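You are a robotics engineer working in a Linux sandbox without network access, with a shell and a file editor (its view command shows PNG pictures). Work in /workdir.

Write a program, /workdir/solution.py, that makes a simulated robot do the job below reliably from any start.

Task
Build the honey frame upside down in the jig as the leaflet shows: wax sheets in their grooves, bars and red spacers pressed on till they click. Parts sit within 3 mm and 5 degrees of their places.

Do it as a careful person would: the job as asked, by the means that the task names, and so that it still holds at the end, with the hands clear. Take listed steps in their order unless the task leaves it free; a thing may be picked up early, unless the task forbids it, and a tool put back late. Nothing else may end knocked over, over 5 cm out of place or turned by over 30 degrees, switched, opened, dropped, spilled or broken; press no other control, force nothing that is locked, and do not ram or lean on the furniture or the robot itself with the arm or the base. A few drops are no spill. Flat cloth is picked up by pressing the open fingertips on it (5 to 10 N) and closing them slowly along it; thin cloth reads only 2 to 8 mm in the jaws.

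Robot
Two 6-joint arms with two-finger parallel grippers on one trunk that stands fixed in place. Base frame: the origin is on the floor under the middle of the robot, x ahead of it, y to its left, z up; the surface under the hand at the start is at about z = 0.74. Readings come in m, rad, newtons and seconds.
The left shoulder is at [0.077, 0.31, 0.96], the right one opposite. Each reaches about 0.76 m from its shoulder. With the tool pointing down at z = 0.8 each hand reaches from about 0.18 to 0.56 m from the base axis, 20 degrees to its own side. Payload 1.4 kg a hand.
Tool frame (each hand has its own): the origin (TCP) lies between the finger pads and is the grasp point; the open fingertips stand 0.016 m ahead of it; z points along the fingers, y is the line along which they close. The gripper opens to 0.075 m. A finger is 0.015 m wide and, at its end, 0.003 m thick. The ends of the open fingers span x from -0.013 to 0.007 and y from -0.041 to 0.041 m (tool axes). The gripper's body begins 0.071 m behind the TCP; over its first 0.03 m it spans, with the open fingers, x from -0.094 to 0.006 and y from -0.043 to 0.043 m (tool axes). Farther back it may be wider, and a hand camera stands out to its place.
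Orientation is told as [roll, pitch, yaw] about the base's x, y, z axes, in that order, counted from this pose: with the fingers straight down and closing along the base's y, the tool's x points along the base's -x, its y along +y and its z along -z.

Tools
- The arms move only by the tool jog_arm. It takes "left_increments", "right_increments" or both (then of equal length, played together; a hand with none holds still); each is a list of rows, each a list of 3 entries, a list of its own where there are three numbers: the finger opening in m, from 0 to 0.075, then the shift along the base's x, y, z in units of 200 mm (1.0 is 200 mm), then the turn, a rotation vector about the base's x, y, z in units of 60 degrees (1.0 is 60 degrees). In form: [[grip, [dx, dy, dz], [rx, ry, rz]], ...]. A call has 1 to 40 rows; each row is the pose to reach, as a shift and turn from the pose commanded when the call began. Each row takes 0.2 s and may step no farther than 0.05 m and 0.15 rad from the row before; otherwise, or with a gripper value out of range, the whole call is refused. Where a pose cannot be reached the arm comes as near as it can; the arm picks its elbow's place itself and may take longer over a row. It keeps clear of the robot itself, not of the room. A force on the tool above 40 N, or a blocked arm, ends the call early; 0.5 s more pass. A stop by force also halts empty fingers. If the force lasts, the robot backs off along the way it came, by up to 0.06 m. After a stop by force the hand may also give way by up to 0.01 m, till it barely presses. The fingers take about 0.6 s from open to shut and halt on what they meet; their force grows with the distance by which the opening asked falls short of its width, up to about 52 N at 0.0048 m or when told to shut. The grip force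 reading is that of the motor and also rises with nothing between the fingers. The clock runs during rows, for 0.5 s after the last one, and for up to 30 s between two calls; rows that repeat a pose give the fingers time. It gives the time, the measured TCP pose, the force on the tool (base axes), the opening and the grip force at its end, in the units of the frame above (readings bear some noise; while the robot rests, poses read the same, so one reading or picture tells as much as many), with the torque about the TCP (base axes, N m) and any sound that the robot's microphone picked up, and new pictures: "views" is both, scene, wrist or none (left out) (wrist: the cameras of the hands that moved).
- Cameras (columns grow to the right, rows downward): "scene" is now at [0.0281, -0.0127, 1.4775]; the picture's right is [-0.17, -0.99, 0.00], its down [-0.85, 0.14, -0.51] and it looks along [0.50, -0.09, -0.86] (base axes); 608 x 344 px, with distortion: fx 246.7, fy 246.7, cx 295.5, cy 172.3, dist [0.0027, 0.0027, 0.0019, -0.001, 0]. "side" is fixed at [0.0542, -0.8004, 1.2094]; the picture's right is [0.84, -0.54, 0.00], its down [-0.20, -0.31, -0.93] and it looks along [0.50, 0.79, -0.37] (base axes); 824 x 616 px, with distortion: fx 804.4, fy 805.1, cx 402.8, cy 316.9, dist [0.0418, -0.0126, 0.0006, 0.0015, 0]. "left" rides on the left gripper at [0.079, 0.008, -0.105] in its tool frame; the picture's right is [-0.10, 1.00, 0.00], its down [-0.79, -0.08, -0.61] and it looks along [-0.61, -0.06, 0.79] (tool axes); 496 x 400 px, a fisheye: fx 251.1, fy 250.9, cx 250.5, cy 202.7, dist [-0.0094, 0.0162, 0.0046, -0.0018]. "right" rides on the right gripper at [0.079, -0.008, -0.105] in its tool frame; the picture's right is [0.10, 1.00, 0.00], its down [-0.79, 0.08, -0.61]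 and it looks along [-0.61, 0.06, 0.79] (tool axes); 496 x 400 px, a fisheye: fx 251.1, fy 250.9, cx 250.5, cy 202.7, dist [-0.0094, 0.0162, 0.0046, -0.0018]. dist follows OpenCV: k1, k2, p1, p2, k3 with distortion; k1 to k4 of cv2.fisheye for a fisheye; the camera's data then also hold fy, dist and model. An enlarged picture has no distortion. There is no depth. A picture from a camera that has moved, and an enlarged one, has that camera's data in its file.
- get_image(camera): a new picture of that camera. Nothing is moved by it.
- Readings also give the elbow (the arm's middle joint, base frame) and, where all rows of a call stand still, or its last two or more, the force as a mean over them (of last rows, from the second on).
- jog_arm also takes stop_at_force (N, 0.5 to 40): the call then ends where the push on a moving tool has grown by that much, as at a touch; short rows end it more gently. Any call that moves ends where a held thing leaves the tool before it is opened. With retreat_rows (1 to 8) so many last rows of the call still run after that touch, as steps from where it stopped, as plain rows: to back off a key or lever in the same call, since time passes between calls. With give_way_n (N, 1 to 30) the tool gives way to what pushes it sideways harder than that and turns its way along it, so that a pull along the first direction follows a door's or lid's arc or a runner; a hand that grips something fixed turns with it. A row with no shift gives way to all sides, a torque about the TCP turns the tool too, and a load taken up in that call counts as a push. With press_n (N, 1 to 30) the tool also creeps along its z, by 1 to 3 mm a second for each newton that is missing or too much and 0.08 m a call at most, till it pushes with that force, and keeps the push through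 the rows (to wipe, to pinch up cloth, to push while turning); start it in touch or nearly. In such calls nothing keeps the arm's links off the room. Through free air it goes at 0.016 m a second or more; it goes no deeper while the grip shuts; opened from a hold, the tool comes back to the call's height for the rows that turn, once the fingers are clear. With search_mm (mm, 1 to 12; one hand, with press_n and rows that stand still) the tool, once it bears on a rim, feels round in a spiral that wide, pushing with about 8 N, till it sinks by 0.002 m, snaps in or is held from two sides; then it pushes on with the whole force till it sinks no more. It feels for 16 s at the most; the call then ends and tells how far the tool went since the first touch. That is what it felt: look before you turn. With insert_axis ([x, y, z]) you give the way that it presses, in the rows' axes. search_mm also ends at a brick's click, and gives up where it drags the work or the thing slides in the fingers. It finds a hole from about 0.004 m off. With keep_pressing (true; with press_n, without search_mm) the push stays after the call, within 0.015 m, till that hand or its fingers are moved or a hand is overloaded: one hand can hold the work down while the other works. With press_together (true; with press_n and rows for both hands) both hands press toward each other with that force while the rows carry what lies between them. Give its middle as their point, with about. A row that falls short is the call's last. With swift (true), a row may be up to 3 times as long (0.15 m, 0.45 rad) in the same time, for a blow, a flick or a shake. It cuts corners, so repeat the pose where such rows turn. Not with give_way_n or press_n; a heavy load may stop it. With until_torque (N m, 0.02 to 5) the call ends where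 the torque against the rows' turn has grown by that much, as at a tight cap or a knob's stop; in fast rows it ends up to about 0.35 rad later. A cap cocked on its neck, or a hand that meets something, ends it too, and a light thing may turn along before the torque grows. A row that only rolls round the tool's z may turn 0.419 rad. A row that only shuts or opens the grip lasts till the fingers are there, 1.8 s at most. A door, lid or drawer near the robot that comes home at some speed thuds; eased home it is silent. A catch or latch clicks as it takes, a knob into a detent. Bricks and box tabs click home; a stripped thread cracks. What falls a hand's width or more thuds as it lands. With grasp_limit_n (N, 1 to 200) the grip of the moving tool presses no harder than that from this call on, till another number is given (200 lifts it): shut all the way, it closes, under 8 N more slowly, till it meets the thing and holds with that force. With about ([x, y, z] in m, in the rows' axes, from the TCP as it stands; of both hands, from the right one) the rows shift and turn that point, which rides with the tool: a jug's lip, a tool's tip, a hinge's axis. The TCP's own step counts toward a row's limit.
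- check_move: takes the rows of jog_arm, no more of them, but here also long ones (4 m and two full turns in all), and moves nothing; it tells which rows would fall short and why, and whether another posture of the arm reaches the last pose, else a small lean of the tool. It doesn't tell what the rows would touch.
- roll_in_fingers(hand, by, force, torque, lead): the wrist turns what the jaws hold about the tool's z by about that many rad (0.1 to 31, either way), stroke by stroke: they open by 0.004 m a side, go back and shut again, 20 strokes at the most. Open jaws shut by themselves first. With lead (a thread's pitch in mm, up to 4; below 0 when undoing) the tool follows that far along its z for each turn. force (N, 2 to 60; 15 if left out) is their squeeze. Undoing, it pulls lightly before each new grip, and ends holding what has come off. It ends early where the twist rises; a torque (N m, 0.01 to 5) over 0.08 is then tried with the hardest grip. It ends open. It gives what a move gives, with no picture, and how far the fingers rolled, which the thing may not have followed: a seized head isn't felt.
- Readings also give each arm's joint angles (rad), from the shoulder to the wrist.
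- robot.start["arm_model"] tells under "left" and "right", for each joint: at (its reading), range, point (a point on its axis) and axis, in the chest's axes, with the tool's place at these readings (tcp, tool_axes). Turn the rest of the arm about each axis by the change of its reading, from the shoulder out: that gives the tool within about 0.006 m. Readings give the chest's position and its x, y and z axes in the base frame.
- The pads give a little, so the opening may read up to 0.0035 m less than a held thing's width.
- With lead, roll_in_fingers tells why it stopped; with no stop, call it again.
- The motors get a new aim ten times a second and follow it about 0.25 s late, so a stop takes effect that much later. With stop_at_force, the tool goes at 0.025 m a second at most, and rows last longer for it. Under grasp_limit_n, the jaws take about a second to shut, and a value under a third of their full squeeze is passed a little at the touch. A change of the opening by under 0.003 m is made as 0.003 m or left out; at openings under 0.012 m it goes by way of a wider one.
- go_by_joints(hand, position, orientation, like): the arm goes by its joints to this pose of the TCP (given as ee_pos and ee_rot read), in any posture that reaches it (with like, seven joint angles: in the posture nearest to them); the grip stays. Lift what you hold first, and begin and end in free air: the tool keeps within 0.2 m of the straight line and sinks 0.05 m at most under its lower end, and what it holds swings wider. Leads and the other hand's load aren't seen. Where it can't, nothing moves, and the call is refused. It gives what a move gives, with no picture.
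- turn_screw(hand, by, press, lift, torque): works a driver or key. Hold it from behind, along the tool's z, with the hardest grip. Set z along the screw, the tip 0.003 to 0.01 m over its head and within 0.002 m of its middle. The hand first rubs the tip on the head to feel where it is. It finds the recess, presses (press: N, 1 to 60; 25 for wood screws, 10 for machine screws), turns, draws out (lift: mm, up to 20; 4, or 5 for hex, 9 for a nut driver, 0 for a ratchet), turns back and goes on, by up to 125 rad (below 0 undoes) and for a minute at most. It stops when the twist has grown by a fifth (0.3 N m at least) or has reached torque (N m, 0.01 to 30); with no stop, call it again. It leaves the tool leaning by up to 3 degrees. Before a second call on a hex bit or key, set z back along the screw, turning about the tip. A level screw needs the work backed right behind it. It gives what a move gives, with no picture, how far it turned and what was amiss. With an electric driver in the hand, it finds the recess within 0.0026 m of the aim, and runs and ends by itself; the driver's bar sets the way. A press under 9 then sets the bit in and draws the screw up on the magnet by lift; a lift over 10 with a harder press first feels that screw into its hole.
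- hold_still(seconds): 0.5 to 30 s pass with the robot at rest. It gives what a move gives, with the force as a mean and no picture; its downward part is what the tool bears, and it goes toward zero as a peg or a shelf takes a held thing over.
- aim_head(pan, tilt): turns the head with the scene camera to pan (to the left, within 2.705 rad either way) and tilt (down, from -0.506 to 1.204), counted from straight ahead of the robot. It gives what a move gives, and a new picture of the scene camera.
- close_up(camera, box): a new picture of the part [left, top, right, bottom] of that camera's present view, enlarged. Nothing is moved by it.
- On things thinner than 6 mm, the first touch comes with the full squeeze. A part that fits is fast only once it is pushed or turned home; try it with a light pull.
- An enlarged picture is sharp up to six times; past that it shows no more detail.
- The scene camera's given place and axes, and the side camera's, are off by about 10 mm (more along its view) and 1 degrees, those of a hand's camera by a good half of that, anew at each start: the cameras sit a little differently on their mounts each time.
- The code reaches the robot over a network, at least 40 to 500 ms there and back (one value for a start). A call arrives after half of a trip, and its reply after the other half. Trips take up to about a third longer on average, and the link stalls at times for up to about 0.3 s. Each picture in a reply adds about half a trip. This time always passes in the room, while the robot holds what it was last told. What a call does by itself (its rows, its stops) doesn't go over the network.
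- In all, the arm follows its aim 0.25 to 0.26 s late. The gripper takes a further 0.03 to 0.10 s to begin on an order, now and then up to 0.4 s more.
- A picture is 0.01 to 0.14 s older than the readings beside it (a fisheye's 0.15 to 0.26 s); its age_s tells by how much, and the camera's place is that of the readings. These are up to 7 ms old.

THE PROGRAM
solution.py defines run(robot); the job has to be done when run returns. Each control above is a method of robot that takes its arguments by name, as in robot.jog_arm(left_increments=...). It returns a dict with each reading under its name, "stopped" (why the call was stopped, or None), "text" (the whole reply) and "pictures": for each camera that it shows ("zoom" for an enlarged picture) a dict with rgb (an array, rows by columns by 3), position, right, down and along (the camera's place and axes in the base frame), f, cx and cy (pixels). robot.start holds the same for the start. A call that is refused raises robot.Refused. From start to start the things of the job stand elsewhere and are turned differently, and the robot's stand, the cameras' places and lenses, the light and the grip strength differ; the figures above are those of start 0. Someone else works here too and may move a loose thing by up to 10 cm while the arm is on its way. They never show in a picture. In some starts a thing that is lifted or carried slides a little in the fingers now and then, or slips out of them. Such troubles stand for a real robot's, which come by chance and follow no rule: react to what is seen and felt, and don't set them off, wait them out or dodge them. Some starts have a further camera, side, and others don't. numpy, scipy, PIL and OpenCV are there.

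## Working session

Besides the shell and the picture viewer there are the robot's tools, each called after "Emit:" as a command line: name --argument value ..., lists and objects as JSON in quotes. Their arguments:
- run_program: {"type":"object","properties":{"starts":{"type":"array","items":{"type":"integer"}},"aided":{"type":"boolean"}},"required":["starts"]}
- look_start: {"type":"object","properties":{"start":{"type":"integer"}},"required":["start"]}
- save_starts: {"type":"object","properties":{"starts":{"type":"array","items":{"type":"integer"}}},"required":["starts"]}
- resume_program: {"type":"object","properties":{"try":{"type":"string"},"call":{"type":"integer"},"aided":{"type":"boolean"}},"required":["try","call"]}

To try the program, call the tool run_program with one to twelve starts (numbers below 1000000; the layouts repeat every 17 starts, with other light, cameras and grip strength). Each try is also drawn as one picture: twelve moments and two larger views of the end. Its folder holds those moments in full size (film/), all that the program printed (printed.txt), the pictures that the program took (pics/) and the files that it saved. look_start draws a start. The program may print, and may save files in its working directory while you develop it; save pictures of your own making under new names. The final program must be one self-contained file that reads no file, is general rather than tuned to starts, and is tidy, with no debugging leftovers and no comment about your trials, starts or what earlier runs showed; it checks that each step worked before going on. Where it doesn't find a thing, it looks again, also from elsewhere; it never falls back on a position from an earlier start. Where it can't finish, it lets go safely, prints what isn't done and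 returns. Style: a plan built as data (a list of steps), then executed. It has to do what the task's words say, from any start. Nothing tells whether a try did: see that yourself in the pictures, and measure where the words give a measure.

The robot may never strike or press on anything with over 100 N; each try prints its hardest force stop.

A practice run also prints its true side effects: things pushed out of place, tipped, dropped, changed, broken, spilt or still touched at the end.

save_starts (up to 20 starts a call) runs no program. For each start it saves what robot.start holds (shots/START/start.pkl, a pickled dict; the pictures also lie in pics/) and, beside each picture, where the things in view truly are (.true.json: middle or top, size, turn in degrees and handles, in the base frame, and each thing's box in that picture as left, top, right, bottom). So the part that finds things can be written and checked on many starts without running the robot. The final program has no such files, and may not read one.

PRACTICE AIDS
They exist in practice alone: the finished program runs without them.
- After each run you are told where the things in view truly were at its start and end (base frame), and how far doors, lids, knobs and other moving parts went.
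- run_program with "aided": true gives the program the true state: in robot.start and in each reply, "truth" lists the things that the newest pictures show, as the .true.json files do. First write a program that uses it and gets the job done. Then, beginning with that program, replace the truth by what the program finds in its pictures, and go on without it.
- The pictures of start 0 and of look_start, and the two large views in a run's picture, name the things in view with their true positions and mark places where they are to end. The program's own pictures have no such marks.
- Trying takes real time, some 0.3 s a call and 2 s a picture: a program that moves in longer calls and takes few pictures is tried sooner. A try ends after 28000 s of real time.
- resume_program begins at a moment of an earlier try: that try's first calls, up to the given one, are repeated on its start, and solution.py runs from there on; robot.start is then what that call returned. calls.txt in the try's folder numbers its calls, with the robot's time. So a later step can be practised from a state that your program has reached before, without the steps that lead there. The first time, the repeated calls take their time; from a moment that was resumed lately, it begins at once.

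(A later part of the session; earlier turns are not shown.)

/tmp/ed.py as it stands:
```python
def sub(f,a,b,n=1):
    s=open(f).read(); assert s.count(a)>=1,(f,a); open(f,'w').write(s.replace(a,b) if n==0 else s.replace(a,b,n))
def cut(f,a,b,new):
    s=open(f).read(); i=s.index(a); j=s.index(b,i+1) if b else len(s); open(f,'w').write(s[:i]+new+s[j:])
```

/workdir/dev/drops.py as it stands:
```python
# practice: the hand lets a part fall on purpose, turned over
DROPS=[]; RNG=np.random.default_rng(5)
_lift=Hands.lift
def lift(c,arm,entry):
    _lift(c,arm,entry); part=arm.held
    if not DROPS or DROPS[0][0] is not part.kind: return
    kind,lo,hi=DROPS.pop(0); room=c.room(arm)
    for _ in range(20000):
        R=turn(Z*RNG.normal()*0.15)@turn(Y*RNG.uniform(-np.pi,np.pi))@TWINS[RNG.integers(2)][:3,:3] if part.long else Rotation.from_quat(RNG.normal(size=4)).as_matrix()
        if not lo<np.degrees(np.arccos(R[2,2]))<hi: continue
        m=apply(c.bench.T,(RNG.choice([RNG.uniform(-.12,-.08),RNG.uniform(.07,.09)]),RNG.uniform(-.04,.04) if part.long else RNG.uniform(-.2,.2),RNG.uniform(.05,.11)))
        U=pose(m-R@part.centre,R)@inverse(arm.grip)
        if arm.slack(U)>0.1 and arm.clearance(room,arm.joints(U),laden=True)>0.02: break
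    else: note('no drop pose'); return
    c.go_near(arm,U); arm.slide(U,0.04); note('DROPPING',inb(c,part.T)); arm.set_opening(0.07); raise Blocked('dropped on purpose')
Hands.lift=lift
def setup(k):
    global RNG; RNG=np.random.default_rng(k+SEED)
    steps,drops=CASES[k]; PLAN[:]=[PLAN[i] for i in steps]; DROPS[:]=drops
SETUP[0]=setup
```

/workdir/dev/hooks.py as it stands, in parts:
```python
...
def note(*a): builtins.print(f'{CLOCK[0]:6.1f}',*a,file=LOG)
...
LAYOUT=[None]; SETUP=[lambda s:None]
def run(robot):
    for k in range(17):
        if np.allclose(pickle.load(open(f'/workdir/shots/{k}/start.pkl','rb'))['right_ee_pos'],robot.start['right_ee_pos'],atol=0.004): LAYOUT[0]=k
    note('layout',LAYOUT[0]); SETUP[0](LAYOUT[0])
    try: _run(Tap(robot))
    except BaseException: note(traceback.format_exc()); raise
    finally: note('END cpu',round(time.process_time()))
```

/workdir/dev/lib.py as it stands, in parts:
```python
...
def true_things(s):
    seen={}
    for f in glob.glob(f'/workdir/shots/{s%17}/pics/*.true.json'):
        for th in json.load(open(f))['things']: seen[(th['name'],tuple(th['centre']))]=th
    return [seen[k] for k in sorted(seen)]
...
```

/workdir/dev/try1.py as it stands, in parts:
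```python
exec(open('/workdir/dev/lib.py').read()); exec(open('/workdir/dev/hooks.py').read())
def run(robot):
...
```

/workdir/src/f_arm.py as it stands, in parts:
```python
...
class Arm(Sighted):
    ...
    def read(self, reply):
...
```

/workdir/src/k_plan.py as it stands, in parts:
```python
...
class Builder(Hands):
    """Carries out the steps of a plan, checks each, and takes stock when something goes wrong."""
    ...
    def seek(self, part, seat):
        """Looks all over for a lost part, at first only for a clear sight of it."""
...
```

Emit:
run_program --starts '[58,59,60,61,62,63,64,65,66,67,68,69]' --aided true

```text
start 58: the program ran to its end; ended at 470 s after 255 calls; force stops 0; side effects: none; picture: runs/034_start58/film.png
truly, at the start (base frame, m): grooved top bar middle [0.672, 0.002, 0.748], turned 92.0 degrees; wax foundation sheet middle [0.451, -0.335, 0.804], turned -90.0 degrees; wax foundation sheet middle [0.509, -0.335, 0.804], turned -90.0 degrees; side bar middle [0.54, 0.405, 0.816], turned -90.0 degrees; side bar middle [0.54, 0.355, 0.816], turned -90.0 degrees; side bar middle [0.54, 0.305, 0.816], turned -90.0 degrees; thin bottom bar middle [0.551, -0.081, 0.745], turned -88.0 degrees; frame spacer middle [0.471, 0.344, 0.747], turned -128.0 degrees; frame spacer middle [0.502, 0.484, 0.747], turned -76.0 degrees
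truly, at the end (base frame, m): grooved top bar middle [0.465, 0.021, 0.768], turned -90.0 degrees; wax foundation sheet middle [0.451, -0.335, 0.804], turned -90.0 degrees; wax foundation sheet middle [0.509, -0.335, 0.804], turned -90.0 degrees; side bar middle [0.54, 0.405, 0.816], turned -90.0 degrees; side bar middle [0.54, 0.355, 0.816], turned -90.0 degrees; side bar middle [0.54, 0.305, 0.816], turned -90.0 degrees; thin bottom bar middle [0.552, -0.081, 0.745], turned -88.0 degrees; frame spacer middle [0.471, 0.344, 0.747], turned -128.0 degrees; frame spacer middle [0.502, 0.484, 0.747], turned -76.0 degrees
140 setback: dropped on purpose

start 59: the program crashed; ended at 0 s after 0 calls; force stops 0; side effects: none; picture: runs/034_start59/film.png
truly, at the start (base frame, m): grooved top bar middle [0.376, -0.073, 0.748], turned -91.0 degrees; wax foundation sheet middle [0.451, -0.335, 0.804], turned -90.0 degrees; wax foundation sheet middle [0.509, -0.335, 0.804], turned -90.0 degrees; side bar middle [0.54, 0.405, 0.816], turned -90.0 degrees; side bar middle [0.54, 0.355, 0.816], turned -90.0 degrees; side bar middle [0.54, 0.305, 0.816], turned -90.0 degrees; thin bottom bar middle [0.566, 0.007, 0.745], turned -97.0 degrees; frame spacer middle [0.693, 0.334, 0.747], turned -156.0 degrees; frame spacer middle [0.404, 0.313, 0.747], turned 56.0 degrees
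truly, at the end (base frame, m): grooved top bar middle [0.376, -0.073, 0.748], turned -91.0 degrees; wax foundation sheet middle [0.451, -0.335, 0.804], turned -90.0 degrees; wax foundation sheet middle [0.509, -0.335, 0.804], turned -90.0 degrees; side bar middle [0.54, 0.405, 0.816], turned -90.0 degrees; side bar middle [0.54, 0.355, 0.816], turned -90.0 degrees; side bar middle [0.54, 0.305, 0.816], turned -90.0 degrees; thin bottom bar middle [0.566, 0.007, 0.745], turned -97.0 degrees; frame spacer middle [0.693, 0.334, 0.747], turned -156.0 degrees; frame spacer middle [0.404, 0.313, 0.747], turned 56.0 degrees
Traceback (most recent call last):
  File "<string>", line 114, in run
  File "<string>", line 18, in setup
TypeError: unsupported operand type(s) for +: 'NoneType' and 'int'

start 60: the program ran to its end; ended at 282 s after 191 calls; force stops 0; side effects: none; picture: runs/034_start60/film.png
truly, at the start (base frame, m): grooved top bar middle [0.325, 0.024, 0.748], turned 97.0 degrees; wax foundation sheet middle [0.451, -0.385, 0.804], turned -90.0 degrees; wax foundation sheet middle [0.509, -0.385, 0.804], turned -90.0 degrees; side bar middle [0.54, 0.355, 0.816], turned -90.0 degrees; side bar middle [0.54, 0.305, 0.816], turned -90.0 degrees; side bar middle [0.54, 0.255, 0.816], turned -90.0 degrees; thin bottom bar middle [0.585, -0.047, 0.752], turned -72.0 degrees; frame spacer middle [0.709, 0.253, 0.747], turned -9.0 degrees; frame spacer middle [0.59, 0.174, 0.747], turned -118.0 degrees
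truly, at the end (base frame, m): grooved top bar middle [0.465, -0.03, 0.768], turned -90.0 degrees; wax foundation sheet middle [0.451, -0.385, 0.804], turned -90.0 degrees; wax foundation sheet middle [0.509, -0.385, 0.804], turned -90.0 degrees; side bar middle [0.54, 0.355, 0.816], turned -90.0 degrees; side bar middle [0.54, 0.305, 0.816], turned -90.0 degrees; side bar middle [0.54, 0.255, 0.816], turned -90.0 degrees; thin bottom bar middle [0.585, -0.047, 0.752], turned -72.0 degrees; frame spacer middle [0.709, 0.253, 0.747], turned -9.0 degrees; frame spacer middle [0.59, 0.174, 0.747], turned -118.0 degrees
116 setback: dropped on purpose

start 61: the program crashed; ended at 0 s after 0 calls; force stops 0; side effects: none; picture: runs/034_start61/film.png
truly, at the start (base frame, m): grooved top bar middle [0.343, -0.098, 0.748], turned 94.0 degrees; wax foundation sheet middle [0.451, -0.435, 0.804], turned -90.0 degrees; wax foundation sheet middle [0.509, -0.435, 0.804], turned -90.0 degrees; side bar middle [0.54, 0.305, 0.816], turned -90.0 degrees; side bar middle [0.54, 0.255, 0.816], turned -90.0 degrees; side bar middle [0.54, 0.205, 0.816], turned -90.0 degrees; thin bottom bar middle [0.555, -0.092, 0.745], turned -86.0 degrees; frame spacer middle [0.581, 0.114, 0.747], turned 82.0 degrees; frame spacer middle [0.637, 0.159, 0.747], turned -156.0 degrees
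truly, at the end (base frame, m): grooved top bar middle [0.343, -0.098, 0.748], turned 94.0 degrees; wax foundation sheet middle [0.451, -0.435, 0.804], turned -90.0 degrees; wax foundation sheet middle [0.509, -0.435, 0.804], turned -90.0 degrees; side bar middle [0.54, 0.305, 0.816], turned -90.0 degrees; side bar middle [0.54, 0.255, 0.816], turned -90.0 degrees; side bar middle [0.54, 0.205, 0.816], turned -90.0 degrees; thin bottom bar middle [0.555, -0.092, 0.745], turned -86.0 degrees; frame spacer middle [0.581, 0.114, 0.747], turned 82.0 degrees; frame spacer middle [0.637, 0.159, 0.747], turned -156.0 degrees
Traceback (most recent call last):
  File "<string>", line 114, in run
  File "<string>", line 19, in setup
KeyError: 6

start 62: the program crashed; ended at 0 s after 0 calls; force stops 0; side effects: none; picture: runs/034_start62/film.png
truly, at the start (base frame, m): grooved top bar middle [0.564, -0.143, 0.748], turned -91.0 degrees; wax foundation sheet middle [0.451, -0.485, 0.804], turned -90.0 degrees; wax foundation sheet middle [0.509, -0.485, 0.804], turned -90.0 degrees; side bar middle [0.54, 0.255, 0.816], turned -90.0 degrees; side bar middle [0.54, 0.205, 0.816], turned -90.0 degrees; side bar middle [0.54, 0.155, 0.816], turned -90.0 degrees; thin bottom bar middle [0.605, -0.13, 0.755], turned -90.0 degrees; frame spacer middle [0.372, 0.227, 0.747], turned -88.0 degrees; frame spacer middle [0.619, 0.088, 0.747], turned -113.0 degrees
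truly, at the end (base frame, m): grooved top bar middle [0.564, -0.143, 0.748], turned -91.0 degrees; wax foundation sheet middle [0.451, -0.485, 0.804], turned -90.0 degrees; wax foundation sheet middle [0.509, -0.485, 0.804], turned -90.0 degrees; side bar middle [0.54, 0.255, 0.816], turned -90.0 degrees; side bar middle [0.54, 0.205, 0.816], turned -90.0 degrees; side bar middle [0.54, 0.155, 0.816], turned -90.0 degrees; thin bottom bar middle [0.605, -0.13, 0.755], turned -90.0 degrees; frame spacer middle [0.372, 0.227, 0.747], turned -88.0 degrees; frame spacer middle [0.619, 0.088, 0.747], turned -113.0 degrees
Traceback (most recent call last):
  File "<string>", line 114, in run
  File "<string>", line 18, in setup
TypeError: unsupported operand type(s) for +: 'NoneType' and 'int'

start 63: the program crashed; ended at 0 s after 0 calls; force stops 0; side effects: none; picture: runs/034_start63/film.png
truly, at the start (base frame, m): grooved top bar middle [0.554, -0.047, 0.748], turned -92.0 degrees; wax foundation sheet middle [0.451, -0.385, 0.804], turned -90.0 degrees; wax foundation sheet middle [0.509, -0.385, 0.804], turned -90.0 degrees; side bar middle [0.54, 0.355, 0.816], turned -90.0 degrees; side bar middle [0.54, 0.305, 0.816], turned -90.0 degrees; side bar middle [0.54, 0.255, 0.816], turned -90.0 degrees; thin bottom bar middle [0.605, -0.029, 0.755], turned -90.0 degrees; frame spacer middle [0.605, 0.353, 0.747], turned 30.0 degrees; frame spacer middle [0.393, -0.042, 0.747], turned 34.0 degrees
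truly, at the end (base frame, m): grooved top bar middle [0.554, -0.047, 0.748], turned -92.0 degrees; wax foundation sheet middle [0.451, -0.385, 0.804], turned -90.0 degrees; wax foundation sheet middle [0.509, -0.385, 0.804], turned -90.0 degrees; side bar middle [0.54, 0.355, 0.816], turned -90.0 degrees; side bar middle [0.54, 0.305, 0.816], turned -90.0 degrees; side bar middle [0.54, 0.255, 0.816], turned -90.0 degrees; thin bottom bar middle [0.605, -0.029, 0.755], turned -90.0 degrees; frame spacer middle [0.605, 0.353, 0.747], turned 30.0 degrees; frame spacer middle [0.393, -0.042, 0.747], turned 34.0 degrees
Traceback (most recent call last):
  File "<string>", line 114, in run
  File "<string>", line 18, in setup
TypeError: unsupported operand type(s) for +: 'NoneType' and 'int'

start 64: the program ran to its end; ended at 280 s after 149 calls; force stops 0; side effects: none; picture: runs/034_start64/film.png
truly, at the start (base frame, m): grooved top bar middle [0.548, -0.041, 0.748], turned -88.0 degrees; wax foundation sheet middle [0.451, -0.385, 0.804], turned -90.0 degrees; wax foundation sheet middle [0.509, -0.385, 0.804], turned -90.0 degrees; side bar middle [0.54, 0.355, 0.816], turned -90.0 degrees; side bar middle [0.54, 0.305, 0.816], turned -90.0 degrees; side bar middle [0.54, 0.255, 0.816], turned -90.0 degrees; thin bottom bar middle [0.605, -0.03, 0.755], turned -90.0 degrees; frame spacer middle [0.362, 0.201, 0.747], turned 65.0 degrees; frame spacer middle [0.47, 0.308, 0.747], turned 29.0 degrees
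truly, at the end (base frame, m): grooved top bar middle [0.465, -0.03, 0.768], turned -90.0 degrees; wax foundation sheet middle [0.451, -0.385, 0.804], turned -90.0 degrees; wax foundation sheet middle [0.509, -0.385, 0.804], turned -90.0 degrees; side bar middle [0.54, 0.355, 0.816], turned -90.0 degrees; side bar middle [0.54, 0.305, 0.816], turned -90.0 degrees; side bar middle [0.54, 0.255, 0.816], turned -90.0 degrees; thin bottom bar middle [0.605, -0.03, 0.755], turned -90.0 degrees; frame spacer middle [0.362, 0.201, 0.747], turned 65.0 degrees; frame spacer middle [0.47, 0.308, 0.747], turned 29.0 degrees
136 setback: dropped on purpose

start 65: the program ran to its end; ended at 325 s after 163 calls; force stops 0; side effects: none; picture: runs/034_start65/film.png
truly, at the start (base frame, m): grooved top bar middle [0.332, -0.112, 0.748], turned 66.0 degrees; wax foundation sheet middle [0.451, -0.435, 0.804], turned -90.0 degrees; wax foundation sheet middle [0.509, -0.435, 0.804], turned -90.0 degrees; side bar middle [0.54, 0.305, 0.816], turned -90.0 degrees; side bar middle [0.54, 0.255, 0.816], turned -90.0 degrees; side bar middle [0.54, 0.205, 0.816], turned -90.0 degrees; thin bottom bar middle [0.547, -0.061, 0.745], turned -97.0 degrees; frame spacer middle [0.413, 0.204, 0.747], turned 144.0 degrees; frame spacer middle [0.392, 0.319, 0.747], turned -160.0 degrees
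truly, at the end (base frame, m): grooved top bar middle [0.465, -0.08, 0.768], turned 90.0 degrees; wax foundation sheet middle [0.451, -0.435, 0.804], turned -90.0 degrees; wax foundation sheet middle [0.509, -0.435, 0.804], turned -90.0 degrees; side bar middle [0.54, 0.305, 0.816], turned -90.0 degrees; side bar middle [0.465, -0.08, 0.83], turned -90.0 degrees; side bar middle [0.361, 0.074, 0.744], turned 46.0 degrees; thin bottom bar middle [0.547, -0.061, 0.745], turned -97.0 degrees; frame spacer middle [0.413, 0.204, 0.747], turned 144.0 degrees; frame spacer middle [0.392, 0.319, 0.747], turned -160.0 degrees
197 setback: dropped on purpose

start 66: the program ran to its end; ended at 298 s after 139 calls; force stops 0; side effects: none; picture: runs/034_start66/film.png
truly, at the start (base frame, m): grooved top bar middle [0.542, 0.034, 0.748], turned -87.0 degrees; wax foundation sheet middle [0.451, -0.285, 0.804], turned -90.0 degrees; wax foundation sheet middle [0.509, -0.285, 0.804], turned -90.0 degrees; side bar middle [0.54, 0.455, 0.816], turned -90.0 degrees; side bar middle [0.54, 0.405, 0.816], turned -90.0 degrees; side bar middle [0.54, 0.355, 0.816], turned -90.0 degrees; thin bottom bar middle [0.605, 0.07, 0.755], turned -90.0 degrees; frame spacer middle [0.655, 0.323, 0.747], turned -36.0 degrees; frame spacer middle [0.322, 0.105, 0.747], turned -118.0 degrees
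truly, at the end (base frame, m): grooved top bar middle [0.465, 0.07, 0.768], turned -90.0 degrees; wax foundation sheet middle [0.451, -0.285, 0.804], turned -90.0 degrees; wax foundation sheet middle [0.509, -0.285, 0.804], turned -90.0 degrees; side bar middle [0.54, 0.455, 0.816], turned -90.0 degrees; side bar middle [0.54, 0.405, 0.816], turned -90.0 degrees; side bar middle [0.54, 0.355, 0.816], turned -90.0 degrees; thin bottom bar middle [0.606, 0.07, 0.755], turned -91.0 degrees; frame spacer middle [0.655, 0.323, 0.747], turned -36.0 degrees; frame spacer middle [0.322, 0.105, 0.747], turned -118.0 degrees
141 setback: dropped on purpose

start 67: the program crashed; ended at 0 s after 0 calls; force stops 0; side effects: none; picture: runs/034_start67/film.png
truly, at the start (base frame, m): grooved top bar middle [0.561, -0.062, 0.748], turned -89.0 degrees; wax foundation sheet middle [0.451, -0.385, 0.804], turned -90.0 degrees; wax foundation sheet middle [0.509, -0.385, 0.804], turned -90.0 degrees; side bar middle [0.54, 0.355, 0.816], turned -90.0 degrees; side bar middle [0.54, 0.305, 0.816], turned -90.0 degrees; side bar middle [0.54, 0.255, 0.816], turned -90.0 degrees; thin bottom bar middle [0.63, -0.016, 0.745], turned -90.0 degrees; frame spacer middle [0.608, 0.282, 0.747], turned -35.0 degrees; frame spacer middle [0.341, 0.076, 0.747], turned 111.0 degrees
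truly, at the end (base frame, m): grooved top bar middle [0.561, -0.062, 0.748], turned -89.0 degrees; wax foundation sheet middle [0.451, -0.385, 0.804], turned -90.0 degrees; wax foundation sheet middle [0.509, -0.385, 0.804], turned -90.0 degrees; side bar middle [0.54, 0.355, 0.816], turned -90.0 degrees; side bar middle [0.54, 0.305, 0.816], turned -90.0 degrees; side bar middle [0.54, 0.255, 0.816], turned -90.0 degrees; thin bottom bar middle [0.63, -0.016, 0.745], turned -90.0 degrees; frame spacer middle [0.608, 0.282, 0.747], turned -35.0 degrees; frame spacer middle [0.341, 0.076, 0.747], turned 111.0 degrees
Traceback (most recent call last):
  File "<string>", line 114, in run
  File "<string>", line 18, in setup
TypeError: unsupported operand type(s) for +: 'NoneType' and 'int'

start 68: the program crashed; ended at 0 s after 0 calls; force stops 0; side effects: none; picture: runs/034_start68/film.png
truly, at the start (base frame, m): grooved top bar middle [0.647, -0.207, 0.748], turned 87.0 degrees; wax foundation sheet middle [0.451, -0.385, 0.804], turned -90.0 degrees; wax foundation sheet middle [0.509, -0.385, 0.804], turned -90.0 degrees; side bar middle [0.54, 0.355, 0.816], turned -90.0 degrees; side bar middle [0.54, 0.305, 0.816], turned -90.0 degrees; side bar middle [0.54, 0.255, 0.816], turned -90.0 degrees; thin bottom bar middle [0.605, -0.03, 0.755], turned -90.0 degrees; frame spacer middle [0.467, 0.312, 0.747], turned -122.0 degrees; frame spacer middle [0.537, 0.109, 0.747], turned -24.0 degrees
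truly, at the end (base frame, m): grooved top bar middle [0.647, -0.207, 0.748], turned 87.0 degrees; wax foundation sheet middle [0.451, -0.385, 0.804], turned -90.0 degrees; wax foundation sheet middle [0.509, -0.385, 0.804], turned -90.0 degrees; side bar middle [0.54, 0.355, 0.816], turned -90.0 degrees; side bar middle [0.54, 0.305, 0.816], turned -90.0 degrees; side bar middle [0.54, 0.255, 0.816], turned -90.0 degrees; thin bottom bar middle [0.605, -0.03, 0.755], turned -90.0 degrees; frame spacer middle [0.467, 0.312, 0.747], turned -122.0 degrees; frame spacer middle [0.537, 0.109, 0.747], turned -24.0 degrees
Traceback (most recent call last):
  File "<string>", line 114, in run
  File "<string>", line 18, in setup
TypeError: unsupported operand type(s) for +: 'NoneType' and 'int'

start 69: the program crashed; ended at 0 s after 0 calls; force stops 0; side effects: none; picture: runs/034_start69/film.png
truly, at the start (base frame, m): grooved top bar middle [0.556, -0.136, 0.748], turned -86.0 degrees; wax foundation sheet middle [0.451, -0.435, 0.804], turned -90.0 degrees; wax foundation sheet middle [0.509, -0.435, 0.804], turned -90.0 degrees; side bar middle [0.54, 0.305, 0.816], turned -90.0 degrees; side bar middle [0.54, 0.255, 0.816], turned -90.0 degrees; side bar middle [0.54, 0.205, 0.816], turned -90.0 degrees; thin bottom bar middle [0.653, -0.107, 0.745], turned -103.0 degrees; frame spacer middle [0.62, 0.275, 0.747], turned 95.0 degrees; frame spacer middle [0.296, 0.083, 0.747], turned -70.0 degrees
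truly, at the end (base frame, m): grooved top bar middle [0.556, -0.136, 0.748], turned -86.0 degrees; wax foundation sheet middle [0.451, -0.435, 0.804], turned -90.0 degrees; wax foundation sheet middle [0.509, -0.435, 0.804], turned -90.0 degrees; side bar middle [0.54, 0.305, 0.816], turned -90.0 degrees; side bar middle [0.54, 0.255, 0.816], turned -90.0 degrees; side bar middle [0.54, 0.205, 0.816], turned -90.0 degrees; thin bottom bar middle [0.653, -0.107, 0.745], turned -103.0 degrees; frame spacer middle [0.62, 0.275, 0.747], turned 95.0 degrees; frame spacer middle [0.296, 0.083, 0.747], turned -70.0 degrees
Traceback (most recent call last):
  File "<string>", line 114, in run
  File "<string>", line 18, in setup
TypeError: unsupported operand type(s) for +: 'NoneType' and 'int'
```

```bash
cd /workdir; for s in 58 60 64 66; do echo "--- $s"; sed -n '/DROPPING/,$p' runs/034_start$s/log.txt | grep -E "DROPP|find|###|==|PRINT|>>|route" | sed -E 's/ +/ /g; s/-0\. /0 /g; s/\. / /g; s/\.\]/]/g' | cut -c1-200; done; python3 - <<'E'
exec(open('/tmp/ed.py').read())
f='/workdir/dev/hooks.py'
cut(f,'''    for k in range(17):
        if np.allclose''','''    note('layout\'''','''    tr=robot.start.get('truth'); tr=tr['things'] if isinstance(tr,dict) else tr
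    for k in range(17 if tr else 0):
        a,b=([t['centre'] for t in th if t['name']=='grooved top bar'][0] for th in (tr,true_things(k)))
        if np.allclose(a,b,atol=0.0025): LAYOUT[0]=k
''')
open('/workdir/dev/drops.py','a').write('''_choose=Builder.choose
def choose(c,kind,seat):
    p=next((p for p in c.parts if p.kind is kind and p.tried and not p.seated),None)
    if not p: return _choose(c,kind,seat)
    if p.lost: c.seek(p,seat)
    return p
Builder.choose=choose
''')
E
```

```text
--- 58
 138.2 DROPPING [85.3 -1.9 103.7 -125.1 17.6 111.7]
 139.9 PRINT setback: dropped on purpose
 158.2 find top bar scene v009 False False | 0.40/42@[121,-16,12]u0 0.39/0@[115,-18,11]u-0 t1
 166.3 find top bar right v011 False False | 0.49/14@[157,33,8]u-1 0.33/5@[142,21,11]u-0 t1
 180.7 find top bar left v013 False False | 0.33/-1@[170,137,11]u0 t1
 193.4 find top bar right v015 False False | t2
 206.0 find top bar left v017 False False | t1
 218.4 find top bar right v019 False False | 0.42/2@[120,-4,7]u1 0.32/2@[274,-3,8]u1 0.32/-2@[275,0,8]u-1 t1
 232.4 find top bar left v021 False False | t2
 246.7 find top bar right v023 False False | 0.32/1@[84,-663,8]u-1 t1
 257.5 find top bar left v025 False False | 0.42/8@[121,-118,8]u-1 0.31/6@[110,-105,11]u-0 t1
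 257.5 find top bar scene v026 [113.8 -13.4 11.5 13.8 89 -13.4] TRUE [114 -17 21] yaw -108.0 tilt 90 est [121.4 -15.8 11.5] | 0.39/40@[121,-16,12]u0 0.43/1@[115,-18,11]u-0 t1
 257.5 ##### top bar via [-108.3 -28 254.3 -79.8 20.6 -17 ] r0.50@[0,-25,8] w16 t35 k0 t26.1
 301.8 find top bar scene v028 False False | 0.44/42@[120,-18,13]u0 0.41/40@[120,-18,13]u0 0.43/40@[120,-18,13]u0 0.41/39@[121,-16,11]u0 0.45/4@[115,-18,11]u-0 t2
 330.8 == grasp done TRUE [120 -19 21] yaw -107.0 tilt 90 est [121.3 -16.4 11.2]
 333.7 == lift done purchase 9.6 TRUE [117 -20 42] yaw -107.0 tilt 91 est [117.9 -20.1 42.2]
 382.9 == grasp done TRUE [-117 -15 249] yaw -80.0 tilt 83 est [-116.4 -14.2 249.7]
 388.4 == let_go done TRUE [-117 -15 249] yaw -80.0 tilt 83 est [-116.4 -14.2 249.7]
 388.4 == hand_over done TRUE [-117 -15 249] yaw -80.0 tilt 83 est [-116.5 -14.8 250 ]
 438.2 == put done purchase 7.4 TRUE [0 1 29] yaw -90.0 tilt 1 est [-0.7 0.6 28.9]
 442.4 == let_go done TRUE [0 1 28] yaw -90.0 tilt 0 est [-0.7 0.6 28.9]
 442.4 PRINT done: lay the top bar in the jig, groove up
--- 60
 114.0 DROPPING [84.7 35.4 78.1 104.9 10.7 -133 ]
 115.6 PRINT setback: dropped on purpose
 131.2 find top bar scene v008 False False | 0.52/17@[94,45,8]u1 0.50/14@[92,46,8]u-1 0.40/-4@[94,48,12]u-0 t1
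 137.5 find top bar left v010 False False | t1
 149.5 find top bar right v012 False False | 0.44/6@[93,44,8]u1 0.40/-4@[100,50,11]u-0 0.38/0@[91,44,8]u-1 0.32/-4@[93,51,11]u0 t1
 160.6 find top bar left v014 False False | t1
 172.3 find top bar right v016 False False | 0.35/8@[83,66,27]u-1 0.33/-1@[80,-195,11]u0 t2
 184.9 find top bar left v018 False False | 0.33/-16@[85,27,20]u1 0.33/-11@[95,16,11]u1 0.32/-12@[94,14,11]u-1 0.31/-15@[85,14,18]u-1 t2
 190.2 find top bar left v020 False False | 0.38/-6@[97,16,8]u1 t2
 201.8 find top bar right v022 [89.3 45.5 11.7 2.5 -14.6 -1 ] TRUE [87 45 20] yaw -91.0 tilt 15 est [87.2 45.2 19.5] | 0.78/48@[87,45,19]u1 0.38/-5@[95,64,10]u-0 0.49/17@[89,53,16]u-1 t1
 201.8 ##### top bar SEAT [0 0 20 0 0 0] r0.13@[0,-25,8] w22 t25 k15 t0.3
 222.7 == grasp done TRUE [91 44 22] yaw -91.0 tilt 16 est [87.2 44.5 21.1]
 225.1 == lift done purchase 7.6 TRUE [88 44 38] yaw -91.0 tilt 15 est [87.9 44.1 38.8]
 253.0 == put done purchase 7.7 TRUE [0 0 29] yaw -90.0 tilt 0 est [-0.3 -0.4 28.7]
 256.9 == let_go done TRUE [0 0 28] yaw -90.0 tilt 0 est [-0.3 -0.4 28.7]
 256.9 PRINT done: lay the top bar in the jig, groove up
--- 64
 134.2 DROPPING [91.7 30.7 93.3 -4.8 -75.8 -4.5]
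 136.0 PRINT setback: dropped on purpose
 150.4 find top bar scene v009 [109.7 27.7 -0.1 0 -0.1 -2.4] TRUE [109 28 8] yaw -92.0 tilt 0 est [109.7 27.7 7.9] | 0.89/73@[110,28,8]u1 0.40/-1@[109,28,11]u-0 0.49/21@[109,28,7]u-1 t1
 150.4 ##### top bar SEAT [0 0 20 0 0 0] r0.52@[0,-150,8] w22 t10 k0 t0.7
 187.6 == grasp done TRUE [110 28 8] yaw -92.0 tilt 0 est [109.6 27.6 8.1]
 190.5 == lift done purchase 7.9 TRUE [108 25 31] yaw -92.0 tilt 1 est [107.7 25.4 30.8]
 247.0 == put done purchase 7.6 TRUE [0 0 30] yaw -90.0 tilt 1 est [-0.7 0.7 29 ]
 251.7 == let_go done TRUE [0 0 28] yaw -90.0 tilt 0 est [-0.7 0.7 29 ]
 251.7 PRINT done: lay the top bar in the jig, groove up
--- 66
 139.0 DROPPING [91.1 33 93.7 -4 -75.3 -5.3]
 140.9 PRINT setback: dropped on purpose
 157.6 find top bar scene v008 [95.6 39.7 1.6 -0.1 -0.1 -10.7] TRUE [96 40 8] yaw -101.0 tilt 0 est [95.6 39.7 9.6] | 0.90/101@[96,40,10]u1 0.80/88@[93,40,14]u1 0.86/89@[96,40,9]u1 0.37/-8@[96,40,11]u
 157.6 ##### top bar SEAT [0 0 20 0 0 0] r0.28@[0,-50,9] w22 t40 k0 t0.1
 208.4 == grasp done TRUE [99 40 8] yaw -100.0 tilt 0 est [96.1 39.6 8.7]
 213.8 == lift done purchase 7.7 TRUE [99 42 37] yaw -101.0 tilt 1 est [98.8 41.7 37.8]
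 260.9 == put done purchase 8.0 TRUE [0 0 28] yaw -90.0 tilt 0 est [-0.4 0.5 28.1]
 265.5 == let_go done TRUE [0 0 28] yaw -90.0 tilt 0 est [-0.4 0.5 28.1]
 265.5 PRINT done: lay the top bar in the jig, groove up
```

```bash
cd /workdir && ls && wc -l src/*.py && cat solution.py && cat tools/build.py && ls runs 2>/dev/null | tail -5
```

```text
dev
log.txt
pics
runs
shots
solution.py
src
start0
tools
    70 src/a_head.py
   191 src/b_shapes.py
   306 src/c_vision.py
    67 src/d_kin.py
    71 src/e_room.py
   273 src/f_arm.py
    64 src/g_find.py
   385 src/h_cell.py
   246 src/i_hold.py
   237 src/j_work.py
   205 src/k_plan.py
  2115 total
exec(open('/workdir/dev/lib.py').read()); exec(open('/workdir/dev/hooks.py').read()); exec(open('/workdir/dev/drops.py').read())
SETBACKS=9; SEED=0
T1=([0],[(TOP,70,110)]); T2=([0],[(TOP,70,110),(TOP,150,180)]); S1=([0,2],[(SIDE,60,120)]); R1=([0,7],[(RED,70,120)]); R2=([0,8],[(RED,70,120),(RED,140,180)])
CASES={7:T1,8:T2,9:T1,10:T2,11:T2,12:S1,13:S1,14:S1,15:R1,16:R2,0:R2,1:R1}
import glob,sys,ast
s=''.join(open(f).read() for f in sorted(glob.glob('/workdir/src/[a-y]_*.py')))
ast.parse(s); out=sys.argv[1] if len(sys.argv)>1 else '/workdir/solution.py'
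open(out,'w').write(s); L=s.split('\n'); print(len(L),'lines, longest',max(map(len,L)),'over 120:',sum(len(l)>120 for l in L))
034_start65
034_start66
034_start67
034_start68
034_start69
```

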